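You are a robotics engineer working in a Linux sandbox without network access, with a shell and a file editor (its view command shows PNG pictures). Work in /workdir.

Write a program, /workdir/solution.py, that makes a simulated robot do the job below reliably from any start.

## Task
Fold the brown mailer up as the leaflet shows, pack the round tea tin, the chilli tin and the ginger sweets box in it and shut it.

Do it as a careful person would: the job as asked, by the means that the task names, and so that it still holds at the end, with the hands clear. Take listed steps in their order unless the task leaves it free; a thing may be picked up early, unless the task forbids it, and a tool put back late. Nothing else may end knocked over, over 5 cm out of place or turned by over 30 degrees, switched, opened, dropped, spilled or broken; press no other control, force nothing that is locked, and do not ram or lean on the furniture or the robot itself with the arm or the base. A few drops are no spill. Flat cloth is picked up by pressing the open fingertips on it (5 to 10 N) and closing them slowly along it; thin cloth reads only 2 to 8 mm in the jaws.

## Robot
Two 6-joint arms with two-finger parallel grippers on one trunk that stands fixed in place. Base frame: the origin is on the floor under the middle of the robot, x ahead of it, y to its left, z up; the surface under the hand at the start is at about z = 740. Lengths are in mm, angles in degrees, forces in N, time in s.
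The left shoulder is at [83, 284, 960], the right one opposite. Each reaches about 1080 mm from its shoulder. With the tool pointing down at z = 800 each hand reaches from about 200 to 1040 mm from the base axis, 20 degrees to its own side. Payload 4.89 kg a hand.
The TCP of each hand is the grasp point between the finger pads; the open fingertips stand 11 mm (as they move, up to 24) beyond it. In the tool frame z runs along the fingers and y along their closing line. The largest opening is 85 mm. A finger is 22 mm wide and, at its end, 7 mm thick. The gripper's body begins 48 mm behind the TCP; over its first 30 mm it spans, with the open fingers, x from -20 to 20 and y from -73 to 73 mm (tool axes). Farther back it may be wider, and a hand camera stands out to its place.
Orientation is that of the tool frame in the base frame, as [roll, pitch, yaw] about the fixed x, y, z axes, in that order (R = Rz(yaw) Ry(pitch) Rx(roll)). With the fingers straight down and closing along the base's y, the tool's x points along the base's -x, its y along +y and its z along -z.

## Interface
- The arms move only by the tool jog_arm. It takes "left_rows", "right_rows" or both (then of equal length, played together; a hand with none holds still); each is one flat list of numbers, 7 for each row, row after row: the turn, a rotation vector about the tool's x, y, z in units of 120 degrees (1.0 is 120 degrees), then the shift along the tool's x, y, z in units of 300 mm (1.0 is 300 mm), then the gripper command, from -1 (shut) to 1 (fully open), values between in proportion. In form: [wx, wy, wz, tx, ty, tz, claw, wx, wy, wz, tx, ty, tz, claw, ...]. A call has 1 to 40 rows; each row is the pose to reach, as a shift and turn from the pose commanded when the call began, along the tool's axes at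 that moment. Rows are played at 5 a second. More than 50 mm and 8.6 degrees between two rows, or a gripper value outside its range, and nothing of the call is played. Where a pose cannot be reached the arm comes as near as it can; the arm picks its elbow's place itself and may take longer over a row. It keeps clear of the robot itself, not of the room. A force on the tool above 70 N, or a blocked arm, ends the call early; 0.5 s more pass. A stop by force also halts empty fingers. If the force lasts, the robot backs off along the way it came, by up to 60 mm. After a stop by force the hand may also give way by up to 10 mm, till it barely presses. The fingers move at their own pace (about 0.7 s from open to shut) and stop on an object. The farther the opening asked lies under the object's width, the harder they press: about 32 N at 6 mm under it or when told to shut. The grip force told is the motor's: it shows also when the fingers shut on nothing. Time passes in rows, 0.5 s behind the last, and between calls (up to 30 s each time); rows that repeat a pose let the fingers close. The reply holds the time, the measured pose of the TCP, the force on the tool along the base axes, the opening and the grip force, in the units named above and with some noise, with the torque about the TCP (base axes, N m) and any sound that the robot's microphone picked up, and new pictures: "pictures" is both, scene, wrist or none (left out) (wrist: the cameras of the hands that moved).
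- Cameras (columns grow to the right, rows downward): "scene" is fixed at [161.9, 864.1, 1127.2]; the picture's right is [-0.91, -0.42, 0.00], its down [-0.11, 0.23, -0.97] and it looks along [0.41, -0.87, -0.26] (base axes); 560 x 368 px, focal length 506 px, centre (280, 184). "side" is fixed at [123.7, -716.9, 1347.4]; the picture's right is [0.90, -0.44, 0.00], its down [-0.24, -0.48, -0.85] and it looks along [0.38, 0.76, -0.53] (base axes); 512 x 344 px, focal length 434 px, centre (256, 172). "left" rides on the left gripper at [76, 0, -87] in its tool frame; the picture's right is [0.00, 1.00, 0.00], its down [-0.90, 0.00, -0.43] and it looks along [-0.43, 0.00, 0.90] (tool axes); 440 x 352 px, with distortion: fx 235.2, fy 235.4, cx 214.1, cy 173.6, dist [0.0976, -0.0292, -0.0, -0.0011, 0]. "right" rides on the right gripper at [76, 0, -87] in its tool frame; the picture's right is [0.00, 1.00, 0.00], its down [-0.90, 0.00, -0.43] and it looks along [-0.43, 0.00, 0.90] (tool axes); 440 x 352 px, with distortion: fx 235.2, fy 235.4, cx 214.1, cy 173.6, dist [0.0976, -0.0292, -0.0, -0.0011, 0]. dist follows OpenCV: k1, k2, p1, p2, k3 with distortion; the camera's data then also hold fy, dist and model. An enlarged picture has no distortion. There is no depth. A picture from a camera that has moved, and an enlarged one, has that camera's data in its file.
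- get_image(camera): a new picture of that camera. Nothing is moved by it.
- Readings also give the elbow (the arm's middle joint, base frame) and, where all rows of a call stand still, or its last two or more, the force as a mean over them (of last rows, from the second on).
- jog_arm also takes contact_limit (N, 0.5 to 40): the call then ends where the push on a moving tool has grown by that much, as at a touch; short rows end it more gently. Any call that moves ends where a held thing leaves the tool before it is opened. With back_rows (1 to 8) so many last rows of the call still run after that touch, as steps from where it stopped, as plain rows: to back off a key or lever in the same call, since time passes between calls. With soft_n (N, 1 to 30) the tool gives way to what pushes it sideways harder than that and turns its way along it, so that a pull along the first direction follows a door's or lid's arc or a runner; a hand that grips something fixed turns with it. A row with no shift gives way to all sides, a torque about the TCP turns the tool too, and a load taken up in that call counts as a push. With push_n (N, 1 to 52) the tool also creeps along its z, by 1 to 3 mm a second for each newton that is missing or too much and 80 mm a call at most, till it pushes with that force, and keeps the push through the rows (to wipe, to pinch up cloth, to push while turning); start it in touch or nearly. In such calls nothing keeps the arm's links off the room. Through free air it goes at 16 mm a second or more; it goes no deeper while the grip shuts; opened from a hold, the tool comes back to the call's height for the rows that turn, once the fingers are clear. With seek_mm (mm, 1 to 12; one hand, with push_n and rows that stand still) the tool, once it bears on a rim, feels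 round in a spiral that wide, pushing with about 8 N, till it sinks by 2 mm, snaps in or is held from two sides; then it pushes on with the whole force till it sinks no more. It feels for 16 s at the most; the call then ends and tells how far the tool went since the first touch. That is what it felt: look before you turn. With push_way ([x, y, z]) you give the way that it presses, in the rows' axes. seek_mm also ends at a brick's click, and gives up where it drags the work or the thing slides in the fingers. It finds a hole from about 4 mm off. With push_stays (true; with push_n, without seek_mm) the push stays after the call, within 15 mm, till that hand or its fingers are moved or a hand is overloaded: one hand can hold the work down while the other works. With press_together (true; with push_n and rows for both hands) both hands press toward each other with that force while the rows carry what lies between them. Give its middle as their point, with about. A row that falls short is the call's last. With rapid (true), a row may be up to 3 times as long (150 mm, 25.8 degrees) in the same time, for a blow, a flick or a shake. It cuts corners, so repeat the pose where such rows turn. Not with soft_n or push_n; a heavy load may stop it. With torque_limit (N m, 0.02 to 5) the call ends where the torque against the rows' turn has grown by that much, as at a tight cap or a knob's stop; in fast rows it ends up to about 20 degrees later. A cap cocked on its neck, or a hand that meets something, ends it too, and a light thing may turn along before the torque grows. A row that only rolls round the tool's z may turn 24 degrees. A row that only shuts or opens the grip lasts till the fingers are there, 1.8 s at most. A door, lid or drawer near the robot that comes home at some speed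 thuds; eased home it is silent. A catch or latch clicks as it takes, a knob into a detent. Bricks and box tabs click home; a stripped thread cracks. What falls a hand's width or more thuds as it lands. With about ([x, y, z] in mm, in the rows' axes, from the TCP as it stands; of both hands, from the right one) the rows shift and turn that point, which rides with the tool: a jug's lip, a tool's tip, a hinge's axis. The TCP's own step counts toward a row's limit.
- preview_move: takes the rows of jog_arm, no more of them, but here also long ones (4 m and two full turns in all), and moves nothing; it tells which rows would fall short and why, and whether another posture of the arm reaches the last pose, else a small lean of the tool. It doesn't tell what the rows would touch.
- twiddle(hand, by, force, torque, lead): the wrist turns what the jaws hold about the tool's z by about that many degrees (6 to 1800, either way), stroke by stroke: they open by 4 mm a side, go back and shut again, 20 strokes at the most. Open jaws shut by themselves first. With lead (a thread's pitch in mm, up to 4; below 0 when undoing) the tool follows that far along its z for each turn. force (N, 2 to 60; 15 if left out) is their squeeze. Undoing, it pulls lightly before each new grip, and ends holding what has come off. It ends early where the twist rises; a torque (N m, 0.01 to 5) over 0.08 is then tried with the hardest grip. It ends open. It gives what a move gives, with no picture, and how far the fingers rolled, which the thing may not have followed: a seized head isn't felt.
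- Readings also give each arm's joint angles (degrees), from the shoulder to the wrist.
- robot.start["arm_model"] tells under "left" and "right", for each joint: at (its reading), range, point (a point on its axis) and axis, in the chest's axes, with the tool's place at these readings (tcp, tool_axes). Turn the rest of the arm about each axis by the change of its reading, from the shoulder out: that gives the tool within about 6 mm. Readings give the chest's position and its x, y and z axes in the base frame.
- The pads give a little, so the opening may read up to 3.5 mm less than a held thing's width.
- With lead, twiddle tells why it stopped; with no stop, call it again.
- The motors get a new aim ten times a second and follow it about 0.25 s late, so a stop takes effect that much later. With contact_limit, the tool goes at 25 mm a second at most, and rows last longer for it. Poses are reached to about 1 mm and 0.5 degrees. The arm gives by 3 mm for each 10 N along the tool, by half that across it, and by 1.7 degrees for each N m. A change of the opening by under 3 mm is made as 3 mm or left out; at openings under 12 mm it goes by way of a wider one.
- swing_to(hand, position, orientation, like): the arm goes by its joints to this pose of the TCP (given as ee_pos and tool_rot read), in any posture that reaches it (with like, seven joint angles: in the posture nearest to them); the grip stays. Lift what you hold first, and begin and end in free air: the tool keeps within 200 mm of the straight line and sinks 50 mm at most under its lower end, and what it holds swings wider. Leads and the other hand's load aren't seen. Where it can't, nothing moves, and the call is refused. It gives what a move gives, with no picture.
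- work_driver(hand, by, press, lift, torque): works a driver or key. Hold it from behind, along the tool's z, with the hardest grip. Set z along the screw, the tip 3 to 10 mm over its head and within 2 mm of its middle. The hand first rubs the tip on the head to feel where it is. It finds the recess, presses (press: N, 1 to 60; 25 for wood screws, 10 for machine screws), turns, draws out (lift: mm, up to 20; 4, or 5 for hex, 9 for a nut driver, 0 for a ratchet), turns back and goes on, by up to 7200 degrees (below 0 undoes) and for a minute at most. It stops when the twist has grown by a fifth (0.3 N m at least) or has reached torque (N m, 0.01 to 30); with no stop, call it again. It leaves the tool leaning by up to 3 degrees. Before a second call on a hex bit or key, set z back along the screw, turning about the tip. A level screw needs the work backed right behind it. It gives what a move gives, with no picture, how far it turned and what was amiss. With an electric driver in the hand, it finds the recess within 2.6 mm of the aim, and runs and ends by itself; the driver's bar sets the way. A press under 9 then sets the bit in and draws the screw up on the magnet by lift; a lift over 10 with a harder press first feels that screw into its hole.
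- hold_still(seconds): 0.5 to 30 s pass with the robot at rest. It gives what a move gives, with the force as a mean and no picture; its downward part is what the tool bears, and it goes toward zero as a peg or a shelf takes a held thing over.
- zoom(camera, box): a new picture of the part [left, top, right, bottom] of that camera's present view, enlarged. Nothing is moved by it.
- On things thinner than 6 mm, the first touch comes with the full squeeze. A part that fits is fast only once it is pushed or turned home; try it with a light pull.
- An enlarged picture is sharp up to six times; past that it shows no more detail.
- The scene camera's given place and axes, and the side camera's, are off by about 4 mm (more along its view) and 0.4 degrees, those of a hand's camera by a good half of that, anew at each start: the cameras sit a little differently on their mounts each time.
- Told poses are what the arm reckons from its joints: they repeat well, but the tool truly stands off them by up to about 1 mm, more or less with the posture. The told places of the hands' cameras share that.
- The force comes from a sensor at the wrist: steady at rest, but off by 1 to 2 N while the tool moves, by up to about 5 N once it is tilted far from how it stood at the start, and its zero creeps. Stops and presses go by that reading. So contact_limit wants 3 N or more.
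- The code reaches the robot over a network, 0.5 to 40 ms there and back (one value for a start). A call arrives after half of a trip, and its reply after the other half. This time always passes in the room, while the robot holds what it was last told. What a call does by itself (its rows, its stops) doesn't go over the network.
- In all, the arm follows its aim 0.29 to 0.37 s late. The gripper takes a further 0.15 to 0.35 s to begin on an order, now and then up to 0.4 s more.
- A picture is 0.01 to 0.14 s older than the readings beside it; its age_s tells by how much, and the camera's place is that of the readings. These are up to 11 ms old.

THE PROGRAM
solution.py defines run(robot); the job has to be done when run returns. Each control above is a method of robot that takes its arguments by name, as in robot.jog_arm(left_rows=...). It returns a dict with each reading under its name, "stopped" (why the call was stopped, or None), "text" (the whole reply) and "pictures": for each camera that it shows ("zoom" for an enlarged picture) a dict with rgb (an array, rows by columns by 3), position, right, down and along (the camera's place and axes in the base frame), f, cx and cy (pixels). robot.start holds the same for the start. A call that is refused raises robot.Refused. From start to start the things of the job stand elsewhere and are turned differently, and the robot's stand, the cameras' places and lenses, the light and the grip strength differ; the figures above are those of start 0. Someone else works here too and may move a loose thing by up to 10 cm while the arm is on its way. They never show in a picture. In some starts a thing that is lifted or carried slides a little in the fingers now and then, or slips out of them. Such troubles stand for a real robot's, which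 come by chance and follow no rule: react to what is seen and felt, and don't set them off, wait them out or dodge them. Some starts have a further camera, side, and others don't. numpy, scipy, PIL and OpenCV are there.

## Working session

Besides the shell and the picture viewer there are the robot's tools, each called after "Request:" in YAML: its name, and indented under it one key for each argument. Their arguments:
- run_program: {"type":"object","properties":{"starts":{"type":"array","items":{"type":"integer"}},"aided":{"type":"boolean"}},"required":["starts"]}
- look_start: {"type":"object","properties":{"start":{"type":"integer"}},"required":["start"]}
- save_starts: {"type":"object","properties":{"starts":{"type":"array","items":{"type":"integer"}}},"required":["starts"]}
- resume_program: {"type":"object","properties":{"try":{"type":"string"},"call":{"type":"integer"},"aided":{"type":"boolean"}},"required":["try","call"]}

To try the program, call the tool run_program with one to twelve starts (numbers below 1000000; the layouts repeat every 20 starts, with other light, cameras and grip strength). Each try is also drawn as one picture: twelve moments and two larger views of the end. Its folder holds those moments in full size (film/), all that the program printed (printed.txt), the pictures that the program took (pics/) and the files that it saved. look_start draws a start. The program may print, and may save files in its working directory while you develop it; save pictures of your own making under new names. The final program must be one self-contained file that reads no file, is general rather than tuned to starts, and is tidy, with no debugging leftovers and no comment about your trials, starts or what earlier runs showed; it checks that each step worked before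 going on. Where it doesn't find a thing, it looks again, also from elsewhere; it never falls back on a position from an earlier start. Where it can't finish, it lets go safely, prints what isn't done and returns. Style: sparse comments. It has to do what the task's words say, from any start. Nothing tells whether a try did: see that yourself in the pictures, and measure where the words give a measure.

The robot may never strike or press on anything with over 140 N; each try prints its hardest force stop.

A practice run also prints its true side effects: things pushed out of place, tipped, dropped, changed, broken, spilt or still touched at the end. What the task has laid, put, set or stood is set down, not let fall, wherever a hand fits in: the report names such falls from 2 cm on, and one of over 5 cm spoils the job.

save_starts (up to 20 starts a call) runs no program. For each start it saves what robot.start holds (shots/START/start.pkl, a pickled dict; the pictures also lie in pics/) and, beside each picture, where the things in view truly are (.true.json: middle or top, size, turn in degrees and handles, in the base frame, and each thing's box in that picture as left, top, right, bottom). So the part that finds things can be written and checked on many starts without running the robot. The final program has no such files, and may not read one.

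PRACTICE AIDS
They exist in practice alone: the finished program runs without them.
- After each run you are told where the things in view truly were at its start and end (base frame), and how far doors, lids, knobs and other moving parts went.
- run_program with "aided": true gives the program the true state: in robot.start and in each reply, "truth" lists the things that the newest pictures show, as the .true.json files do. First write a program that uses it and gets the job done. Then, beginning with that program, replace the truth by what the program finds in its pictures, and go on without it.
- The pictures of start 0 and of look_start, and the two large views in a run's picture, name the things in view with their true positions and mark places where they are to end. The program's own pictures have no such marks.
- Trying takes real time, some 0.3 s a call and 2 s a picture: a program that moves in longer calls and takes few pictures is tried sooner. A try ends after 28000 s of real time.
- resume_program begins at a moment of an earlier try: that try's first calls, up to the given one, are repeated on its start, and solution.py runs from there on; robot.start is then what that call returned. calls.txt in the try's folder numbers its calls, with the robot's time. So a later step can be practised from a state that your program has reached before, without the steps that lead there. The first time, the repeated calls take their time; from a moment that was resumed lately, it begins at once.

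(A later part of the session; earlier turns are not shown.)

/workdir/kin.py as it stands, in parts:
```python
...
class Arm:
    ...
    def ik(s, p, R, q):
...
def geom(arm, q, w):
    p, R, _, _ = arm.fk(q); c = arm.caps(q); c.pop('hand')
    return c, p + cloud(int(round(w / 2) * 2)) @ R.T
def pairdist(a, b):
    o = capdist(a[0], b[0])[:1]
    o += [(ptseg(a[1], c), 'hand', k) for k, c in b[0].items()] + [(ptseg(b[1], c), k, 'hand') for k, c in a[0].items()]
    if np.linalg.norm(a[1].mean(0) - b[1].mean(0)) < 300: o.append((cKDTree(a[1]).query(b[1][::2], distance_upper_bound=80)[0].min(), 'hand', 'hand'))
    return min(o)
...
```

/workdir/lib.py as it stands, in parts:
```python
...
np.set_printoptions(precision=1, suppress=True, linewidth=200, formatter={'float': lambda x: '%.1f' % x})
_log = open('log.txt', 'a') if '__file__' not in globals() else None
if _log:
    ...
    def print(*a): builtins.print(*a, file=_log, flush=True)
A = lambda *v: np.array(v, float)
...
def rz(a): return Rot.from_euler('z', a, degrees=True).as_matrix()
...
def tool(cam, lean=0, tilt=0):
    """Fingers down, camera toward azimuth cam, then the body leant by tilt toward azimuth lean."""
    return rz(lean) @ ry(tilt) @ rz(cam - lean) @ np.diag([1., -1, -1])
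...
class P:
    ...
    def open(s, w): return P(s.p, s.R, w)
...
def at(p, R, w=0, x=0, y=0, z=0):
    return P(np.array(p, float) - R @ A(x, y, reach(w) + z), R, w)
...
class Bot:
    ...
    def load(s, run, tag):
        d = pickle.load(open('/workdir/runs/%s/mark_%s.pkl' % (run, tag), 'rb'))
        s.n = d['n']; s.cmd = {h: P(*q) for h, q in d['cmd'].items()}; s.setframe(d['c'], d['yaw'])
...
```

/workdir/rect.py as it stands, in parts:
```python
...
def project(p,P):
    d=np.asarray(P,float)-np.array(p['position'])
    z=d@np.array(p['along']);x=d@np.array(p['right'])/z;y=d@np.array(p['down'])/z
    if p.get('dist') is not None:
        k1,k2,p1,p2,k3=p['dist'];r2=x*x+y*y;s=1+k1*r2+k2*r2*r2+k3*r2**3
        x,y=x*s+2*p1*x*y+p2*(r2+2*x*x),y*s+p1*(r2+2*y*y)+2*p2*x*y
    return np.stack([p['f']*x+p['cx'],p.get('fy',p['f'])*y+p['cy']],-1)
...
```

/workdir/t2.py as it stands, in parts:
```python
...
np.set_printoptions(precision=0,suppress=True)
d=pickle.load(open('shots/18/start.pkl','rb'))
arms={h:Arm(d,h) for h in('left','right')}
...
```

```bash
cd /workdir && cat kin.py && cat runs/020_start18/steps.py && cat L M tab.py && ls runs
```

```text
import numpy as np, pickle
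from scipy.spatial.transform import Rotation as Rot
IDX = [0, 1, 3, 4, 5, 6]
def rod(a, t):
    K = np.array([[0, -a[2], a[1]], [a[2], 0, -a[0]], [-a[1], a[0], 0]])
    return np.eye(3) + np.sin(t) * K + (1 - np.cos(t)) * K @ K
class Arm:
    def __init__(s, start, h):
        m = start['arm_model'][h]; c = np.array(start['chest position'])
        s.q0 = np.array(m['at'])[IDX]; s.rng = np.array(m['range'])[IDX]
        s.P = np.array(m['point'])[IDX] + c; s.A = np.array(m['axis'])[IDX]; s.A /= np.linalg.norm(s.A, axis=1)[:, None]
        s.tcp = np.array(m['tcp']) + c; s.R = np.array(m['tool_axes']).T; s.h = h
    def fk(s, q):
        R, t = np.eye(3), np.zeros(3); P, Ax = [], []
        for i in range(6):
            P.append(R @ s.P[i] + t); Ax.append(R @ s.A[i])
            Ri = rod(s.A[i], np.radians(q[i] - s.q0[i]))
            t = t + R @ (s.P[i] - Ri @ s.P[i]); R = R @ Ri
        return R @ s.tcp + t, R @ s.R, np.array(P), np.array(Ax)
    def ik(s, p, R, q):
        q = np.array(q, float)
        for _ in range(40):
            p0, R0, P, Ax = s.fk(q)
            e = np.r_[p - p0, 300 * Rot.from_matrix(R @ R0.T).as_rotvec()]
            if np.abs(e).max() < 0.05: break
            J = np.vstack([np.cross(Ax, p0 - P).T, 300 * Ax.T])
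            d = J.T @ np.linalg.solve(J @ J.T + 25 * np.eye(6), e)
            q += np.degrees(d) * min(1, 0.3 / np.abs(d).max())
        return q, np.abs(e).max()
    def caps(s, q):
        p, R, P, Ax = s.fk(q)
        u = lambda v: v / np.linalg.norm(v)
        n = u(P[1] - P[0]); up = np.array([0, 0, 1.]); el = P[2] + 131 * n; a = u(el - P[1]); f = u(P[3] - P[2]); z = R[:, 2]; c = P[5] - 100 * z; w = u(c - P[4])
        return dict(shoulder=(P[0] - 100 * up, P[0] + 20 * up, 60), sh2=(P[1] - 100 * n, P[1] + 20 * n, 60), upper=(P[1], P[1] + 400 * a, 50),
                    elbow=(P[2] + 20 * n, P[2] + 140 * n, 55), fore=(P[2] + 10 * f, P[2] + 390 * f, 38), w1=(P[3] - 20 * n, P[3] + 120 * n, 40),
                    w2=(P[4] - 10 * w, P[4] + 110 * w, 40), w2b=(c - 20 * z, c + 60 * z, 40), hand=(p - 142 * z, p - 60 * z, 40))
def segdist(a, b, c, d):
    t = np.linspace(0, 1, 25)[:, None]; X = a + (b - a) * t; v = d - c
    k = np.clip((X - c) @ v / max(v @ v, 1e-9), 0, 1)[:, None]
    return np.linalg.norm(X - c - k * v, axis=1).min()
def capdist(A, B):
    return sorted((segdist(a[0], a[1], b[0], b[1]) - a[2] - b[2], i, j) for i, a in A.items() for j, b in B.items())
from functools import lru_cache
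from scipy.spatial import cKDTree
def _box(lo, hi, st=6):
    g = [np.linspace(a, b, max(2, int(np.ceil((b - a) / st)) + 1)) for a, b in zip(lo, hi)]
    X = np.stack(np.meshgrid(*g, indexing='ij'), -1).reshape(-1, 3)
    return X[((X == lo) | (X == hi)).any(1)]
@lru_cache(200)
def cloud(w):
    r = 11 + np.sqrt(57.5**2 - (37 - (85 - w) / 2)**2) - 44; h = w / 2
    t = np.arctan2(44, 37) - np.arctan2(r + 33, 37 - (85 - w) / 2); t = -t
    D = (30.6 + 31.7 * np.cos(t - 0.119), -83.5 + 31.7 * np.sin(t - 0.119)); K = (h + 25.5, r - 51); F = (h + 7.7, r - 44.5)
    def link(a, b, hx, rad):
        a, b = np.array(a), np.array(b); o = []
        for k in np.linspace(0, 1, int(np.linalg.norm(b - a) / 6) + 2):
            c = a + (b - a) * k
            o += [(x, c[0] + rad * np.cos(p), c[1] + rad * np.sin(p)) for x in np.linspace(-hx, hx, 4) for p in np.arange(0, 6.28, 1.047)]
        return np.array(o)
    f = np.vstack([_box((-11, h, r - 37.5), (11, h + 6.5, r), 4), _box((-7, h + 6.5, r - 42), (7, h + 13, r - 6.5)), link(K, D, 14, 6), link(K, F, 14, 6), link((13.2, -77.5), F, 19.5, 6), link((30.6, -83.5), D, 12, 6)])
    cyl = np.array([(37.5 * np.cos(p), 37.5 * np.sin(p), z) for p in np.arange(0, 6.28, .2) for z in np.arange(-155, -100, 7)])
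    return np.vstack([f, f * (1, -1, 1), _box((-30, -42, -103), (30, 42, -75)), _box((-15, -13, -75), (15, 13, -50)), cyl, _box((-54, -16, -121), (-30, 16, -85)), _box((66, -15, -118), (100, 15, -85)), _box((37, -5, -112), (66, 5, -102))])
def ptseg(X, c):
    v = c[1] - c[0]; k = np.clip((X - c[0]) @ v / (v @ v), 0, 1)[:, None]
    return np.linalg.norm(X - c[0] - k * v, axis=1).min() - c[2]
def geom(arm, q, w):
    p, R, _, _ = arm.fk(q); c = arm.caps(q); c.pop('hand')
    return c, p + cloud(int(round(w / 2) * 2)) @ R.T
def pairdist(a, b):
    o = capdist(a[0], b[0])[:1]
    o += [(ptseg(a[1], c), 'hand', k) for k, c in b[0].items()] + [(ptseg(b[1], c), k, 'hand') for k, c in a[0].items()]
    if np.linalg.norm(a[1].mean(0) - b[1].mean(0)) < 300: o.append((cKDTree(a[1]).query(b[1][::2], distance_upper_bound=80)[0].min(), 'hand', 'hand'))
    return min(o)
def selfdist(a):
    c = a[0]; base = {k: c[k] for k in ('shoulder', 'sh2', 'upper')}
    return min(capdist(base, {k: c[k] for k in ('w1', 'w2', 'w2b')})[:1] + [(ptseg(a[1], v), k, 'hand') for k, v in base.items()] + [(ptseg(a[1], c['fore']), 'fore', 'hand')])
def start_walls(b):
    H = lambda y, z, t=30: at((15, y, z), tool(270, 90, t), 70, x=-11)
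    F = lambda y, z: at((-22, y, z), tool(270), 0, x=-11)
    b.go(right=[H(90, 150), H(90, 14)], left=[F(-120, 200), F(-120, 12)])
    b.go(right=H(90, -5), left=F(-118, -0.3), v=5)
    R = 166.7
    def arc(a, out=0):
        r = R - np.interp(a, [0, 8, 25, 50, 80], [2.5, 3.5, 4.5, 6, 14]) + out
        return F(54 - r * cosd(a), -0.3 + r * sind(a))
    b.go(left=[arc(0)] * 2, v=3); b.show('pre')
    b.go(left=[arc(a) for a in np.arange(2, 81, 3)], v=15); b.show('up')
    b.go(left=[arc(a, np.interp(a, [25, 35, 70], [25, 8, 0])) for a in np.arange(74, 24, -6)])
    b.snap('scene', 'rest', (0, 0, 80), 400)
    G = lambda y, z, w: at((-40, y, z), tool(180), w, y=-w / 2 * (tool(180)[1, 1]))
    b.go(left=[F(-125, 110), G(-104, 115, 85), G(-102, 72, 85)])
    b.snap('scene', 'straddle', (0, 0, 80), 400)
    b.go(left=[G(56 - R * cosd(a), R * sind(a) - 24, np.interp(a, [40, 70], [85, 25])) for a in np.arange(36, 73, 4)])
    K = lambda a, w=0: at((-40, 56 - 108 * cosd(a), 1.5 + 108 * sind(a) + 34), tool(180), w)
    b.go(left=[K(70, 20)] + [K(70)] * 4); b.show('grasp')
    b.snap('scene', 'grasp', (0, 0, 80), 400)
    b.go(left=[K(a) for a in np.arange(66, 35, -5)]); b.show('36')
    b.go(right=[H(90, 20).open(78), H(90, 20).open(78) + A(0, 50, 100), at((200, 0, 200), tool(0, 0, 20), 70)])
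    b.go(left=[K(a) for a in np.arange(30, -1, -5)]); b.show('flat')
    b.snap('scene', 'flat', (0, 0, 80), 400)
    b.go(left=[K(0) + A(0, 0, 1), K(0) + A(10, 10, 1), K(0) + A(10, 10, 0)])
    Q = lambda t, w=0, r=34: at((-30, -42 - r * sind(t), 1.5 + r * cosd(t)), tool(180, 270, t), w)
    b.go(left=[Q(t) for t in (10, 20, 30, 40)])
    b.go(left=[Q(40, 30)] * 4 + [Q(40, 30, 90), at((-30, -60, 250), tool(270), 0)])
    relocate(b)
def hold_side(b, h, z=-5):
    s = 1 if h == 'right' else -1; az = 90 - 90 * s
    H = lambda z: at((s * 185, 0, z), tool(az, az, 20), 70, x=11)
    b.go(**{h: [H(120), H(14)]}); b.go(**{h: H(z)}, v=5)

def back_over(b, tops, h='right'):
    F = lambda y, z: at((0, y, z), tool(270), 0, x=11)
    def push(a):
        if a < 90: return F(54 + 216 * cosd(a) + 1.5, 216 * sind(a) - 22)
        r = np.interp(a, [90, 130], [194, 110])
        return F(54 + r * cosd(a) + 1.5 * sind(a), 1.5 + r * sind(a) - 1.5 * cosd(a))
    b.go(**{h: [F(255, 200), F(255, 70), push(26)]}); a0 = 30
    for top, t in tops:
        b.go(**{h: [push(a) for a in np.arange(a0, top, 4)] + [push(top)] * 2}); b.show('top')
        t0 = time.time()
        for i in range(t // 30): b.wait(30)
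        b.show('held %d s (%.0f real)' % (t, time.time() - t0))
        b.snap('scene', 'over', (0, 0, 40), 400); a0 = 58
        b.go(**{h: [push(a) for a in np.arange(top - 6, a0, -6)]})
        b.snap('scene', 'rel', (0, 0, 80), 400)
def front_over(b, tops, h='right'):
    F = lambda y, z: at((-45, y, z), tool(270), 0, x=-11)
    def push(a, r=47):
        if a < 90: return F(-54 - 58.7 * cosd(a) - 1.5 * sind(a), 58.7 * sind(a) - np.interp(a, [45, 90], [8, 12]))
        return F(-54 - r * cosd(a) - 1.5 * sind(a), 1.5 + r * sind(a) - 1.5 * cosd(a))
    b.go(**{h: [F(-115, 120), F(-115, 18), push(28)]}); a0 = 34
    for top, t in tops:
        b.go(**{h: [push(a) for a in np.arange(a0, top, 6)] + [push(top)] * 2}); b.show('top')
        for i in range(t // 30): b.wait(30)
        b.snap('scene', 'over', (0, 0, 40), 300); a0 = 55
        b.go(**{h: [push(a) for a in np.arange(top - 8, a0, -8)]})
        b.snap('scene', 'rel', (0, 0, 80), 400)
#!/bin/bash
d=$(ls -d /workdir/runs/* | tail -1); echo $d; cat $d/log.txt
#!/bin/bash
# M cols scale [patterns]
d=$(ls -d /workdir/runs/* | tail -1); c=$1; s=$2; shift; shift
if [ $# = 0 ]; then f=$(ls $d/s/*); else f=""; for p in "$@"; do f="$f $(ls $d/s/*$p*)"; done; fi
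python3 /workdir/mont.py /workdir/v/m.png $c $s $f
import json,glob,pickle,numpy as np
for s in range(20):
    T={}
    for f in glob.glob(f'shots/{s}/pics/*.true.json'):
        for t in json.load(open(f))['things']: T[t['name']]=t
    d=pickle.load(open(f'shots/{s}/start.pkl','rb'))
    print(s,[k for k in d if k in('scene','side')] if 'scene' in d else list(d['pictures']), d['left_ee_pos'],d['right_ee_pos'],d['chest position'])
    for n in ['brown mailer','round tea tin','chilli tin','ginger sweets box','mailer leaflet']:
        t=T.get(n)
        if t: print('    ',n,t['centre'],t['size'],t['yaw'])
    print('    ',[n for n in T if 'mailer' not in n])
T={}
s=1
for f in glob.glob(f'shots/{s}/pics/*.true.json'):
    for t in json.load(open(f))['things']: T[t['name']]=t
m=T['brown mailer'];a=np.radians(m['yaw']);R=np.array([[np.cos(a),-np.sin(a),0],[np.sin(a),np.cos(a),0],[0,0,1]])
for n,t in T.items():
    if 'pivot' in t:
        l=lambda p:np.round(R.T@(np.array(p)-m['centre']),1)
        print(n,l(t['centre']),'piv',l(t['pivot']),'ax',np.round(R.T@t['axis'],2),[l(h) for h in t.get('handles',[])],t['shut_open'])
002_start1
003_start1
004_start1
005_start18
006_start18
007_start18
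008_start18
009_start18
010_start18
011_start18
012_start18
013_start18
014_start18
015_start18
016_start18
017_start18
018_start18
019_start18
020_start18
021_start18
```

View /workdir/start0/pics/000_scene.png

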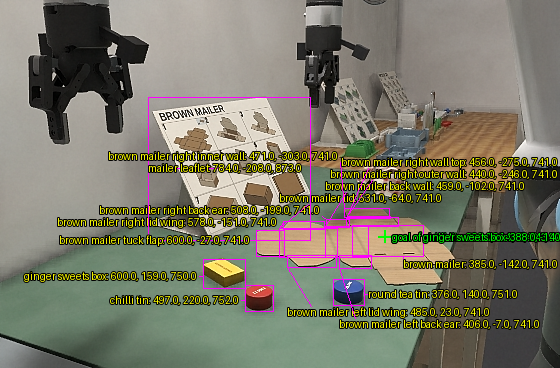

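```bash
cd /workdir && ls v pics runs/002_start1 runs/002_start1/* | head -80; cat runs/021_start18/log.txt | head -40; python3 - <<'E'
import json
d=json.load(open('/workdir/shots/18/pics/000_scene.true.json'))
for t in d['things']: print(json.dumps(t)[:420])
E
```

```text
runs/002_start1/calls.txt
runs/002_start1/film.png
runs/002_start1/printed.txt
runs/002_start1/solution.py

pics:

runs/002_start1:
calls.txt
film
film.png
pics
printed.txt
solution.py

runs/002_start1/film:
00_0s.png
01_0s.png
02_6s.png
03_6s.png
04_6s.png
05_6s.png
06_12s.png
07_12s.png
08_12s.png
09_12s.png
10_12s.png
11_12s.png

runs/002_start1/pics:
000_left.json
000_left.png
000_right.json
000_right.png
000_scene.json
000_scene.png
000_side.json
000_side.png
001_zoom.json
001_zoom.png
002_zoom.json
002_zoom.png
003_zoom.json
003_zoom.png
004_zoom.json
004_zoom.png
005_zoom.json
005_zoom.png
006_zoom.json
006_zoom.png
007_right.json
007_right.png
008_zoom.json
008_zoom.png
009_zoom.json
009_zoom.png
010_zoom.json
010_zoom.png
011_zoom.json
011_zoom.png
012_zoom.json
012_zoom.png
013_right.json
013_right.png
015_right.json
015_right.png
016_right.json
016_right.png
018_zoom.json
018_zoom.png
019_zoom.json
019_zoom.png
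020_zoom.json
020_zoom.png
021_zoom.json
021_zoom.png

v:
m.png
m2.png
  [1] ['left hand out of reach, approached as far as the arm can: row 16 (row 16: the arm would meet the other arm; short by 11.0 mm and 0.0 degrees)', 'stopped in row 16 (left hand): the arm was blocked (arm near the other arm); the commanded pose is now the measured one']
[4] pre | l [-23.3 -123.8 0.3] e[-1.3 -2.5 0.6] F[-0.4 -4.8 1.2] w0 | r [14.9 92.0 10.5] e[-0.2 -0.3 7.6] F[1.9 -2.7 26.8] w70
  [5] ['left hand out of reach, approached as far as the arm can: row 11 (row 11: the arm would meet the other arm; short by 5.0 mm and 0.0 degrees)']
[5] up | l [-24.1 -101.8 81.4] e[0.0 0.0 0.0] F[-2.3 -11.8 4.1] w0 | r [14.7 93.0 10.5] e[-0.3 0.6 7.6] F[0.9 -0.6 25.8] w71
   <6 up> box [-0.8 6.0 25.0] yaw -0 tilt 26, back 26, front 9
  [7] ['left hand out of reach, approached as far as the arm can: row 14 (row 14: the arm would meet the other arm; short by 7.0 mm and 0.0 degrees)']
   <8 rest> box [-0.7 8.0 24.0] yaw -0 tilt 25, back 24, front 39, Router 2
  [9] ['left hand out of reach, approached as far as the arm can: row 1 (row 1: the arm would meet the other arm; short by 24.0 mm and 0.0 degrees)']
   <10 straddle> box [-0.7 8.0 24.0] yaw -0 tilt 25, back 24, front 39, Router 2
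[11] grasp | l [-40.0 5.4 130.6] e[-0.1 0.1 -0.3] F[-0.1 -0.6 -0.2] w0 | r [14.9 94.5 10.5] e[-0.2 2.0 7.5] F[0.2 5.5 23.4] w71
   <12 grasp> box [-0.7 8.0 24.0] yaw -0 tilt 25, back 24, front 39, Louter 2, Router 2
[15] flat | l [-40.2 -51.6 35.2] e[-0.2 0.4 -0.3] F[-0.6 0.1 0.4] w0 | r [260.4 59.9 200.0] e[0.2 -0.1 -0.6] F[0.7 0.1 1.6] w72
   <16 flat> box [-0.9 3.0 7.0] yaw -0 tilt 6, back 24, front 39, Louter 1, Router 1
MARK started 16
[17] f 100 | l [-39.6 -46.2 35.1] e[0.3 -0.1 0.1] F[0.0 0.3 -0.3] w0
[18] f 110 | l [-40.4 -40.6 32.9] e[-0.4 -0.2 -0.5] F[1.0 -0.6 -0.7] w0
[19] f 120 | l [-40.5 -35.1 30.5] e[-0.5 -0.1 -0.4] F[0.5 -1.0 -1.1] w0
[20] f 130 | l [-39.8 -30.1 27.2] e[0.1 0.0 -0.3] F[0.7 -1.2 -1.2] w0
[21] f 138 | l [-39.9 -26.8 24.0] e[0.1 -0.1 -0.2] F[0.5 -1.0 -1.6] w0
[0.05, 0.09, -0.06]
[22] held | l [-39.9 -26.8 24.0] e[0.1 -0.1 -0.2] F[0.4 -0.9 -1.6] w0
[0.05, 0.09, -0.05]
   <23 over> box [-0.9 2.0 1.0] yaw -0 tilt 0, back 24, front 39, Louter 1, Router 1
   <26 loc> box [-0.9 2.0 1.0] yaw -0 tilt 0, back 24, front 39, Louter 1, Router 1
MARK front 26
MARK hold 29
[30] down | l [-174.3 0.2 6.4] e[0.5 0.3 7.2] F[-1.9 -2.7 18.4] w72 | r [-32.7 64.2 46.2] e[-0.4 -0.5 1.0] F[-0.4 1.5 1.8] w0
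   <31 down> box [0.0 0.0 2.0] yaw 0 tilt 0, back 24
[32] b 100 | l [-174.3 0.2 6.3] e[0.5 0.3 7.1] F[-1.3 -2.4 18.1] w72 | r [-32.5 57.3 46.2] e[-0.2 -0.8 0.6] F[-0.6 1.4 1.8] w0
[33] b 110 | l [-174.3 0.2 6.3] e[0.5 0.3 7.1] F[-1.6 -2.1 18.1] w72 | r [-33.0 50.2 45.4] e[-0.5 0.1 0.8] F[-0.7 0.8 1.5] w0
[34] b 120 | l [-174.3 0.2 6.3] e[0.5 0.3 7.1] F[-1.4 -2.2 18.2] w72 | r [-32.4 42.0 42.7] e[0.0 -0.4 0.5] F[-0.2 1.1 0.7] w0
[35] b 130 | l [-174.3 0.2 6.4] e[0.5 0.3 7.2] F[-1.3 -2.1 18.3] w72 | r [-32.5 35.0 39.6] e[-0.1 -0.3 1.0] F[-0.6 0.9 0.7] w0
[36] b 138 | l [-174.3 0.2 6.3] e[0.5 0.3 7.1] F[-1.4 -2.0 18.5] w72 | r [-32.4 29.7 34.1] e[0.0 -0.5 0.2] F[-0.4 0.5 0.7] w0
[37] held | l [-174.3 0.2 6.3] e[0.5 0.3 7.1] F[-1.1 -2.3 18.3] w72 | r [-32.4 29.8 34.2] e[0.0 -0.4 0.3] F[-0.7 0.7 0.6] w0
   <38 over> box [0.0 0.0 2.0] yaw 0 tilt 0, back 24, front 39, Router 1
   <40 rel> box [0.0 0.0 2.0] yaw 0 tilt 0, back 23
   <42 rel> box [0.0 0.0 2.0] yaw 0 tilt 0, back 23, front 39
MARK back 42
{"name": "brown mailer", "centre": [460.0, -147.0, 741.0], "size": [176.0, 108.0, 3.0], "yaw": -88.0, "tilt": 0, "foot_top_z": [740.0, 743.0], "box": [222, 235, 292, 278]}
{"name": "round tea tin", "centre": [468.0, 153.0, 751.0], "size": [49.0, 49.0, 22.0], "yaw": 128.0, "tilt": 0, "foot_top_z": [740.0, 762.0], "box": [213, 199, 230, 212]}
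{"name": "brown mailer inside", "top": [464.0, -147.0, 743.0], "size": [132.0, 81.0], "yaw": -88.0}
{"name": "chilli tin", "centre": [572.0, 208.0, 752.0], "size": [43.0, 43.0, 24.0], "yaw": 128.0, "tilt": 0, "foot_top_z": [740.0, 764.0], "box": [241, 187, 255, 199]}
{"name": "ginger sweets box", "centre": [619.0, 106.0, 750.0], "size": [70.0, 42.0, 20.0], "yaw": -68.0, "tilt": 0, "foot_top_z": [740.0, 760.0], "box": [262, 195, 288, 212]}
{"name": "brown mailer right back ear", "centre": [546.0, -253.0, 741.0], "handles": [[543.0, -271.0, 741.0]], "moves": "turns", "axis": [-1.0, -0.04, 0.0], "pivot": [547.0, -229.0, 741.0], "now": 0.0, "shut_open": [90.0, 0.0], "box": [292, 261, 317, 277]}
{"name": "brown mailer right lid wing", "centre": [629.0, -240.0, 741.0], "handles": [[641.0, -260.0, 741.0]], "moves": "turns", "axis": [-1.0, -0.04, 0.0], "pivot": [626.0, -218.0, 741.0], "now": 0.0, "shut_open": [90.0, 0.0], "box": [313, 251, 352, 265]}
{"name": "brown mailer right outer wall", "centre": [464.0, -265.0, 741.0], "moves": "turns", "axis": [-1.0, -0.04, 0.0], "pivot": [463.0, -236.0, 741.0], "now": -0.0, "shut_open": [90.0, 0.0], "box": [248, 267, 304, 292]}
{"name": "brown mailer right wall top", "centre": [465.0, -298.0, 741.0], "moves": "turns", "axis": [-1.0, -0.04, 0.0], "pivot": [465.0, -294.0, 741.0], "now": 0.0, "shut_open": [90.0, 0.0], "box": [260, 279, 304, 292]}
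{"name": "brown mailer right inner wall", "centre": [467.0, -330.0, 741.0], "handles": [[467.0, -352.0, 741.0]], "moves": "turns", "axis": [-1.0, -0.04, 0.0], "pivot": [465.0, -301.0, 741.0], "now": 0.0, "shut_open": [90.0, 0.0], "box": [261, 281, 315, 307]}
{"name": "brown mailer back wall", "centre": [543.0, -144.0, 741.0], "moves": "turns", "axis": [0.04, -1.0, 0.0], "pivot": [514.0, -145.0, 741.0], "now": -0.0, "shut_open": [90.0, 0.0], "box": [262, 231, 314, 266]}
{"name": "brown mailer lid", "centre": [625.0, -141.0, 741.0], "moves": "turns", "axis": [0.04, -1.0, 0.0], "pivot": [573.0, -143.0, 741.0], "now": -0.0, "shut_open": [90.0, 0.0], "box": [284, 225, 349, 260]}
{"name": "brown mailer right front ear", "centre": [382.0, -259.0, 741.0], "handles": [[386.0, -277.0, 741.0]], "moves": "turns", "axis": [-1.0, -0.04, 0.0], "pivot": [379.0, -235.0, 741.0], "now": -0.0, "shut_open": [90.0, 0.0], "box": [224, 277, 254, 294]}
{"name": "brown mailer tuck flap", "centre": [703.0, -138.0, 741.0], "handles": [[721.0, -138.0, 741.0]], "moves": "turns", "axis": [0.04, -1.0, 0.0], "pivot": [677.0, -139.0, 741.0], "now": -0.0, "shut_open": [90.0, 0.0], "box": [320, 223, 362, 249]}
{"name": "brown mailer front wall", "centre": [377.0, -150.0, 741.0], "moves": "turns", "axis": [-0.04, 1.0, 0.0], "pivot": [406.0, -149.0, 741.0], "now": 0.0, "shut_open": [90.0, 0.0], "box": [199, 244, 247, 284]}
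{"name": "mailer leaflet", "centre": [864.0, -226.0, 873.0], "size": [420.0, 193.0, 265.0], "yaw": -85.0, "tilt": 0, "foot_top_z": [740.0, 1005.0], "box": [335, 119, 514, 288]}
```

```bash
cd /workdir && python3 mont.py v/m.png 3 1 runs/002_start1/pics/00[1-6]_zoom.png && python3 -c "
from PIL import Image; print(Image.open('v/m.png').size)"; cat mont.py rect.py
```

```text
(1680, 736)
import sys
from PIL import Image, ImageDraw
def mont(files,out,cols=3,scale=1.0):
    ims=[Image.open(f).convert('RGB') for f in files]
    w=max(i.width for i in ims);h=max(i.height for i in ims)
    w=int(w*scale);h=int(h*scale)
    rows=(len(ims)+cols-1)//cols
    W=Image.new('RGB',(w*min(cols,len(ims)),h*rows))
    for k,(i,f) in enumerate(zip(ims,files)):
        i=i.resize((int(i.width*scale),int(i.height*scale)),Image.LANCZOS)
        d=ImageDraw.Draw(i);t=f.split('/')[-1][:-4];d.rectangle([0,0,6*len(t)+4,12],fill=(0,0,0));d.text((2,0),t,fill=(255,255,0))
        W.paste(i,((k%cols)*w,(k//cols)*h))
    W.save(out)
if __name__=='__main__':
    mont(sys.argv[4:],sys.argv[1],int(sys.argv[2]),float(sys.argv[3]))
import json,numpy as np,cv2
from PIL import Image
def load(f):
    p=json.load(open(f+'.json'));p['rgb']=np.array(Image.open(f+'.png').convert('RGB'));return p
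def project(p,P):
    d=np.asarray(P,float)-np.array(p['position'])
    z=d@np.array(p['along']);x=d@np.array(p['right'])/z;y=d@np.array(p['down'])/z
    if p.get('dist') is not None:
        k1,k2,p1,p2,k3=p['dist'];r2=x*x+y*y;s=1+k1*r2+k2*r2*r2+k3*r2**3
        x,y=x*s+2*p1*x*y+p2*(r2+2*x*x),y*s+p1*(r2+2*y*y)+2*p2*x*y
    return np.stack([p['f']*x+p['cx'],p.get('fy',p['f'])*y+p['cy']],-1)
def rect(p,c,yaw,xr,yr,s,z=743):
    X,Y=np.meshgrid(np.arange(xr[0],xr[1],1/s),np.arange(yr[1],yr[0],-1/s))
    a=np.radians(yaw)
    P=np.stack([c[0]+X*np.cos(a)-Y*np.sin(a),c[1]+X*np.sin(a)+Y*np.cos(a),X*0+z],-1)
    uv=(project(p,P)-0.5).astype(np.float32)
    return cv2.remap(p['rgb'],uv[...,0],uv[...,1],cv2.INTER_CUBIC)
if __name__=='__main__':
    out=None
    for k in (8,9,11,12,10):
        im=rect(load(f'runs/002_start1/pics/{k:03d}_zoom'),(326,-143.3),-95.7,(-230,230),(-130,290),3)
        out=im if out is None else np.where((cv2.erode((im.sum(2)>0).astype(np.uint8),np.ones((9,9)))>0)[...,None],im,out)
    out=np.ascontiguousarray(out)
    for x in range(-220,230,20):
        for y in range(-120,290,20):
            cv2.circle(out,((x+230)*3,(290-y)*3),2 if x and y else 3,(0,0,255),-1)
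    Image.fromarray(out).save('v/m.png')
```

View /workdir/v/m.png

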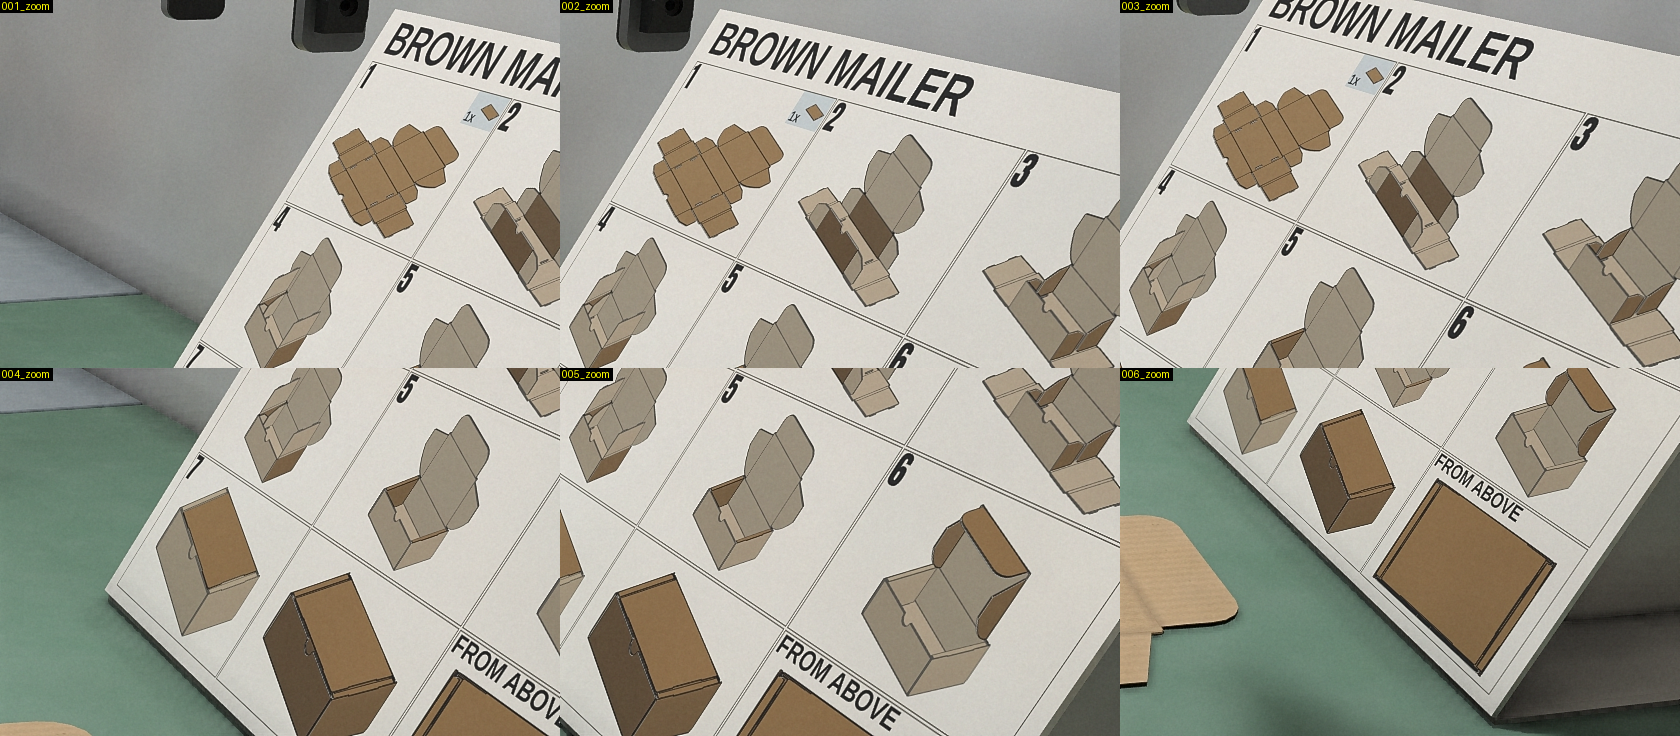

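```bash
cd /workdir && cat > lay.py <<'E'
import json,glob,pickle,numpy as np,cv2
def truth(s):
    T={}
    for f in glob.glob(f'/workdir/shots/{s}/pics/*.true.json'):
        for t in json.load(open(f))['things']: T[t['name']]=t
    return T
def frame(T):
    c=np.array(T['brown mailer']['centre']); y=T['brown mailer']['yaw']
    return c, y+180*round((-90-y)/180)
HALF=[(0,-112.7),(85,-112.7),(85,-110.7),(110,-108.7),(134.7,-94.7),(134.7,-57),(88,-57),(88,-55.3),(147.3,-55.3),(154,-51),(211,-48.3),(211,-38),(213.7,-38),(213.7,-19),(211,-19),(211,19),(213.7,19),(213.7,38),(211,38),(211,48.3),(154,51),(147.3,55.3),(88,55.3),(88,57),(134.7,57),(134.7,94.7),(110,108.7),(85,110.7),(77,116),(126.7,160),(126.7,193.5),(77,210.5),(72.3,217.3),(72.3,255),(60,270),(0,270)]
OUT=np.array(HALF+[(-x,y) for x,y in HALF[::-1]])
if __name__=='__main__':
    k=0.38; W,H=int(1150*k),int(950*k); im=np.full((H*5,W*4,3),255,np.uint8)
    for s in range(20):
        T=truth(s); c,yaw=frame(T); o=np.array([(s%4)*W,(s//4)*H])
        px=lambda p:(o+np.stack([(400-np.asarray(p)[...,1])*k,(950-np.asarray(p)[...,0])*k],-1)).astype(np.int32)
        R=lambda a:np.array([[np.cos(np.radians(a)),-np.sin(np.radians(a))],[np.sin(np.radians(a)),np.cos(np.radians(a))]])
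        cv2.rectangle(im,tuple(o),tuple(o+(W,H)),(200,200,200))
        cv2.polylines(im,[px(c[:2]+OUT@R(yaw).T)],True,(0,80,160))
        for n,t in T.items():
            if n.startswith('brown') or 'size' not in t or 'centre' not in t: continue
            b=np.array([(-1,-1),(1,-1),(1,1),(-1,1)])*np.array(t['size'][:2])/2
            cv2.polylines(im,[px(np.array(t['centre'][:2])+b@R(t['yaw']).T)],True,{'round tea tin':(255,0,0),'chilli tin':(0,0,255),'ginger sweets box':(0,200,200)}.get(n,(0,0,0)))
        cv2.circle(im,tuple(px((60,-420))),int(60*k),(90,90,90)); cv2.circle(im,tuple(px((0,0))),int(100*k),(90,90,90))
        cv2.putText(im,'%d (%.0f,%.0f) %.0f'%(s,c[0],c[1],yaw),tuple(o+(4,14)),0,.45,(0,0,0))
    cv2.imwrite('v/m.png',im)
E
python3 lay.py; cat > t3.py <<'E'
exec(open('lib.py').read().replace("_log = open('log.txt', 'a') if '__file__' not in globals() else None","_log=None"))
from kin import *
from lay import truth,frame
d=pickle.load(open('shots/18/start.pkl','rb')); c,yaw=frame(truth(18)); M=rz(yaw); c=A(c[0],c[1],740)
L,Rr=Arm(d,'left'),Arm(d,'right')
def g(arm,q):
    j,e=arm.ik(c+M@q.p,M@q.R,arm.q0); return geom(arm,j,q.w),j,e
for t in (30,45):
    H=at((15,100 if t==45 else 90,-5),tool(270,90,t),70,x=-11); gr,jr,e=g(Rr,H); print(jr,e)
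    for y,z in ((-120,200),(-123,12),(-101,81),(-60,120),(0,150)):
        gl,jl,e=g(L,at((-22,y,z),tool(270),0,x=-11)); print(t,y,z,jl,'%.1f'%e,pairdist(gl,gr))
E
python3 t3.py
```

```text
[11.9 40.9 92.1 103.4 85.1 8.6] 0.0001603145977924214
30 -120 200 [51.3 18.8 94.6 113.4 90.0 53.3] 0.0 (np.float64(12.998688875542243), 'w2b', 'elbow')
30 -123 12 [51.6 33.9 104.8 138.7 90.0 53.6] 0.0 (np.float64(120.96126407247658), 'w2b', 'upper')
30 -101 81 [49.9 28.2 100.9 129.1 90.0 51.9] 0.0 (np.float64(93.5997587029928), 'w2b', 'upper')
30 -60 120 [46.9 27.2 95.5 122.7 90.0 48.9] 0.0 (np.float64(89.35742258485053), 'w2b', 'elbow')
30 0 150 [43.0 28.9 87.7 116.6 90.0 45.0] 0.0 (np.float64(41.52196237479308), 'hand', 'w2')
[11.0 50.6 76.1 82.0 83.7 6.4] 0.030321953329462303
45 -120 200 [51.3 18.8 94.6 113.4 90.0 53.3] 0.0 (np.float64(-13.419645888415673), 'w2', 'elbow')
45 -123 12 [51.6 33.9 104.8 138.7 90.0 53.6] 0.0 (np.float64(79.93936741959476), 'w2b', 'upper')
45 -101 81 [49.9 28.2 100.9 129.1 90.0 51.9] 0.0 (np.float64(46.84973668314598), 'w2b', 'upper')
45 -60 120 [46.9 27.2 95.5 122.7 90.0 48.9] 0.0 (np.float64(29.317005753338606), 'w2b', 'elbow')
45 0 150 [43.0 28.9 87.7 116.6 90.0 45.0] 0.0 (np.float64(44.15947954512146), 'w2b', 'elbow')
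```

View /workdir/v/m.png

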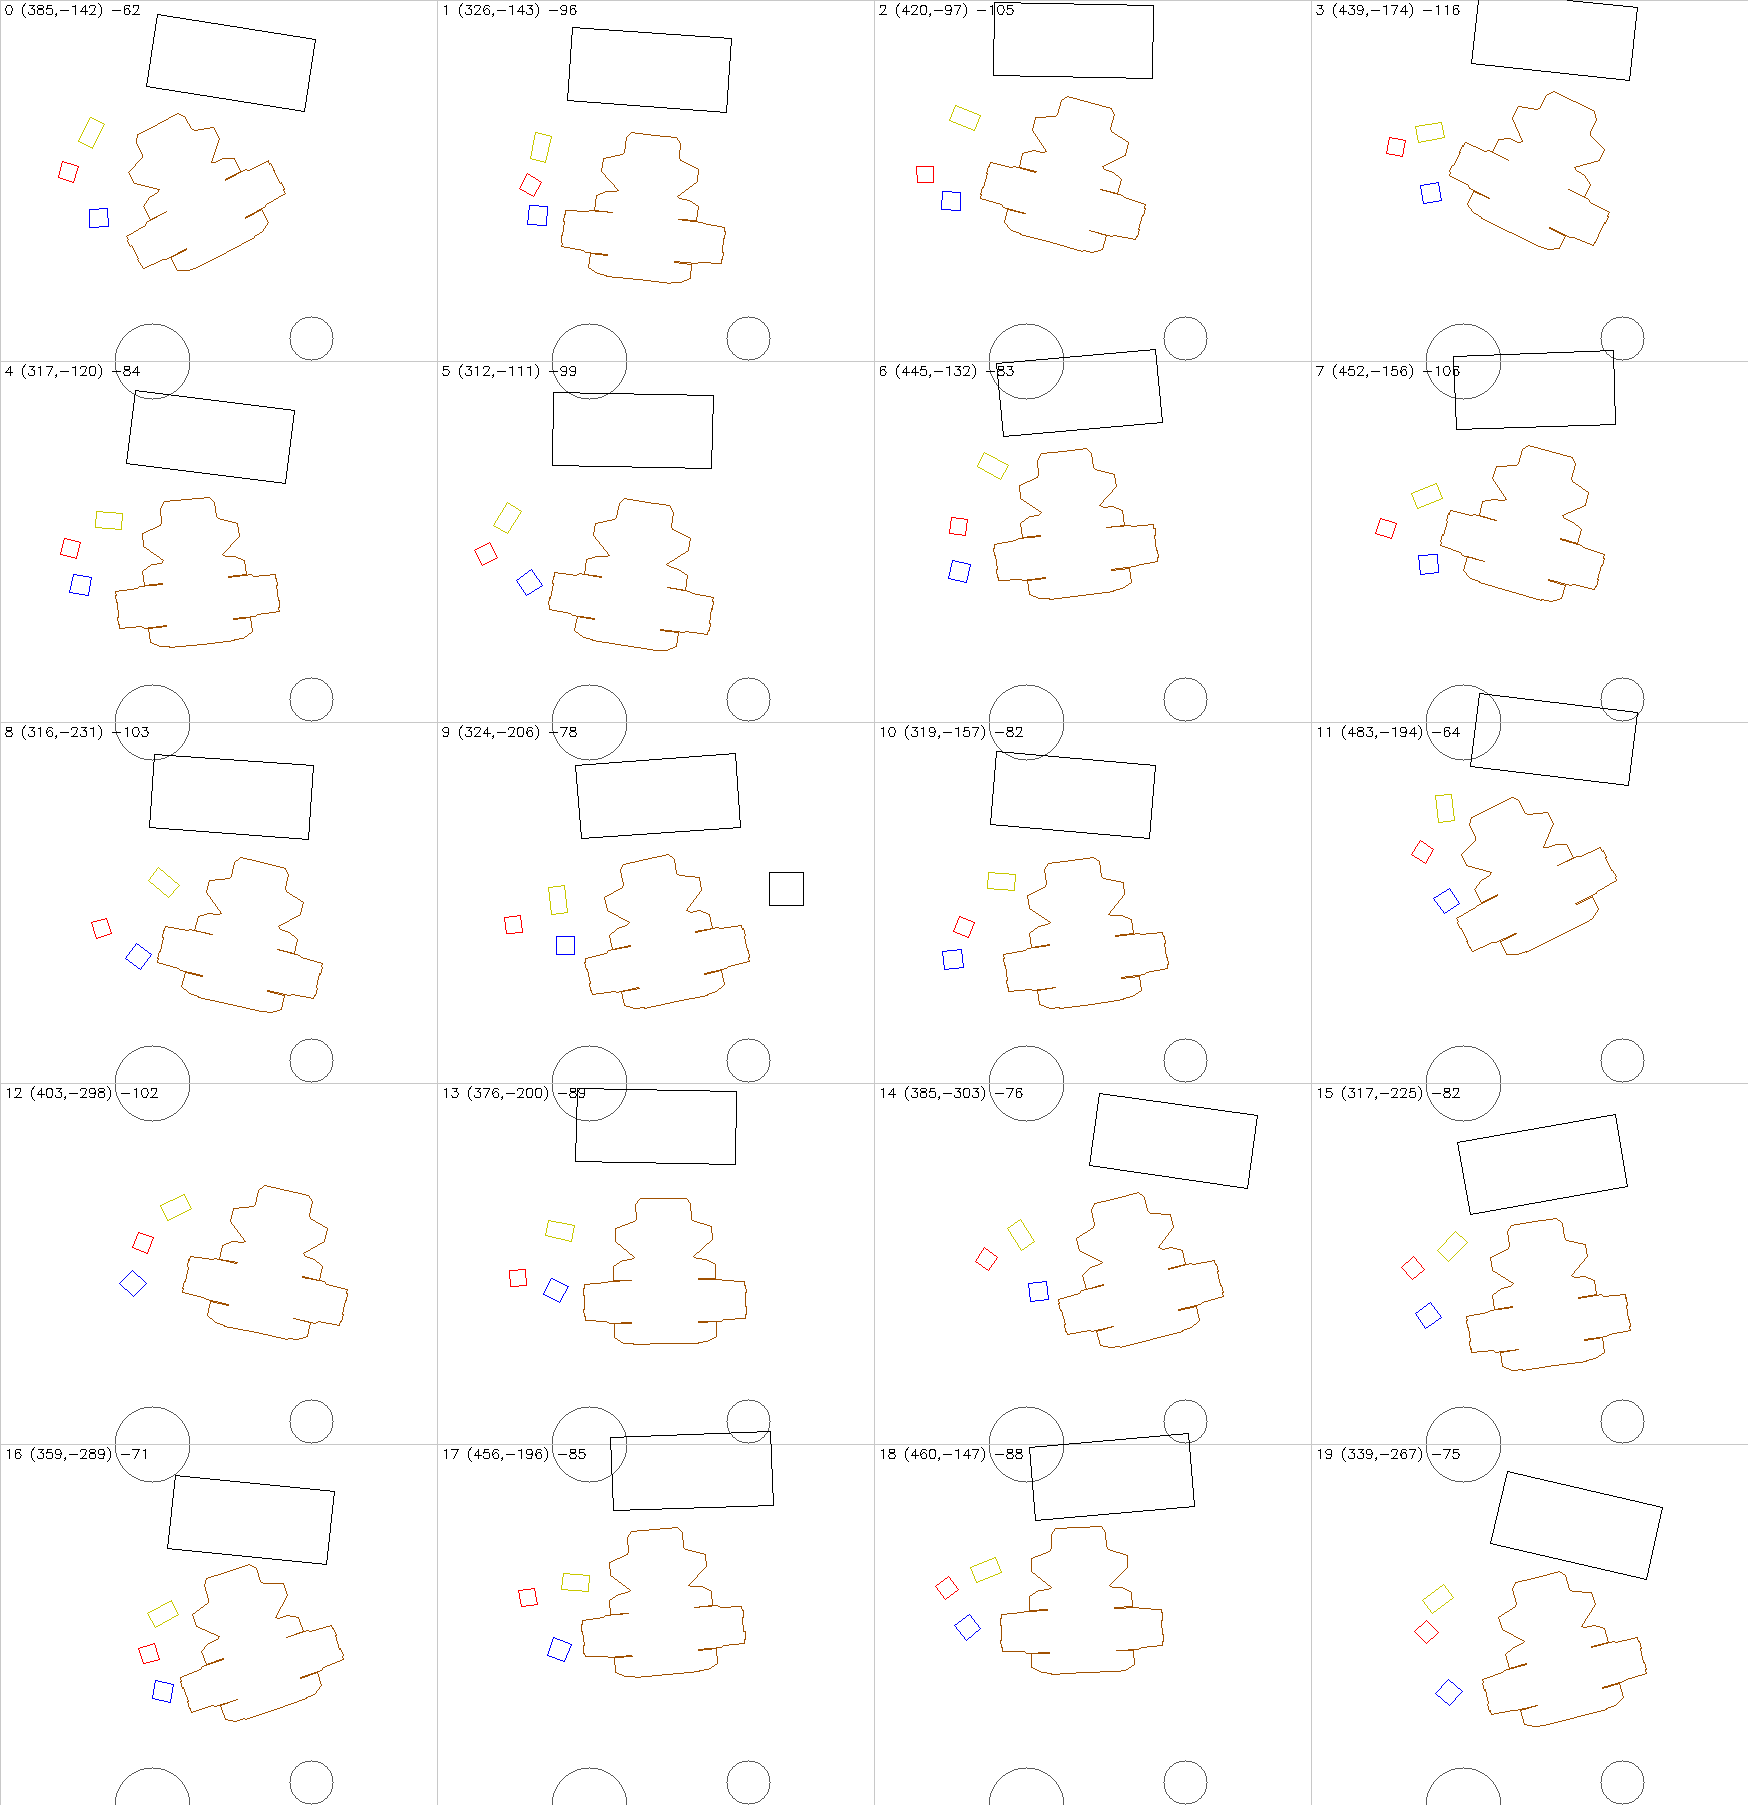

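```bash
cd /workdir && cat > t4.py <<'E'
import pickle,numpy as np,cv2
from rect import project
from PIL import Image
k=0.25
ys=np.arange(900,-900,-1/k); xs=np.arange(1100,50,-1/k)
Y,X=np.meshgrid(ys,xs); P=np.stack([X,Y,X*0+740],-1)
tiles=[]
for s in range(20):
    d=pickle.load(open(f'shots/{s}/start.pkl','rb')); out=np.zeros(X.shape+(3,),np.uint8)
    for c in ('right','left','side','scene'):
        if c not in d['pictures']: continue
        p=d['pictures'][c]; uv=project(p,P).astype(np.float32); h,w=p['rgb'].shape[:2]
        dd=P-p['position']; z=dd@p['along']
        ok=(uv[...,0]>0)&(uv[...,0]<w-1)&(uv[...,1]>0)&(uv[...,1]<h-1)&(z>0.55*np.linalg.norm(dd,axis=-1))
        im=cv2.remap(p['rgb'],uv[...,0],uv[...,1],cv2.INTER_LINEAR); out[ok]=im[ok]
    for y in (0,400): cv2.line(out,(int((900-y)*k),0),(int((900-y)*k),300),(255,255,0))
    cv2.line(out,(0,int((1100-400)*k)),(450,int((1100-400)*k)),(255,255,0))
    cv2.putText(out,str(s),(4,14),0,.5,(255,255,255)); tiles.append(out)
Image.fromarray(np.vstack([np.hstack(tiles[i*4:i*4+4]) for i in range(5)])).save('v/m.png')
E
python3 t4.py
```

```text
(no output)
```

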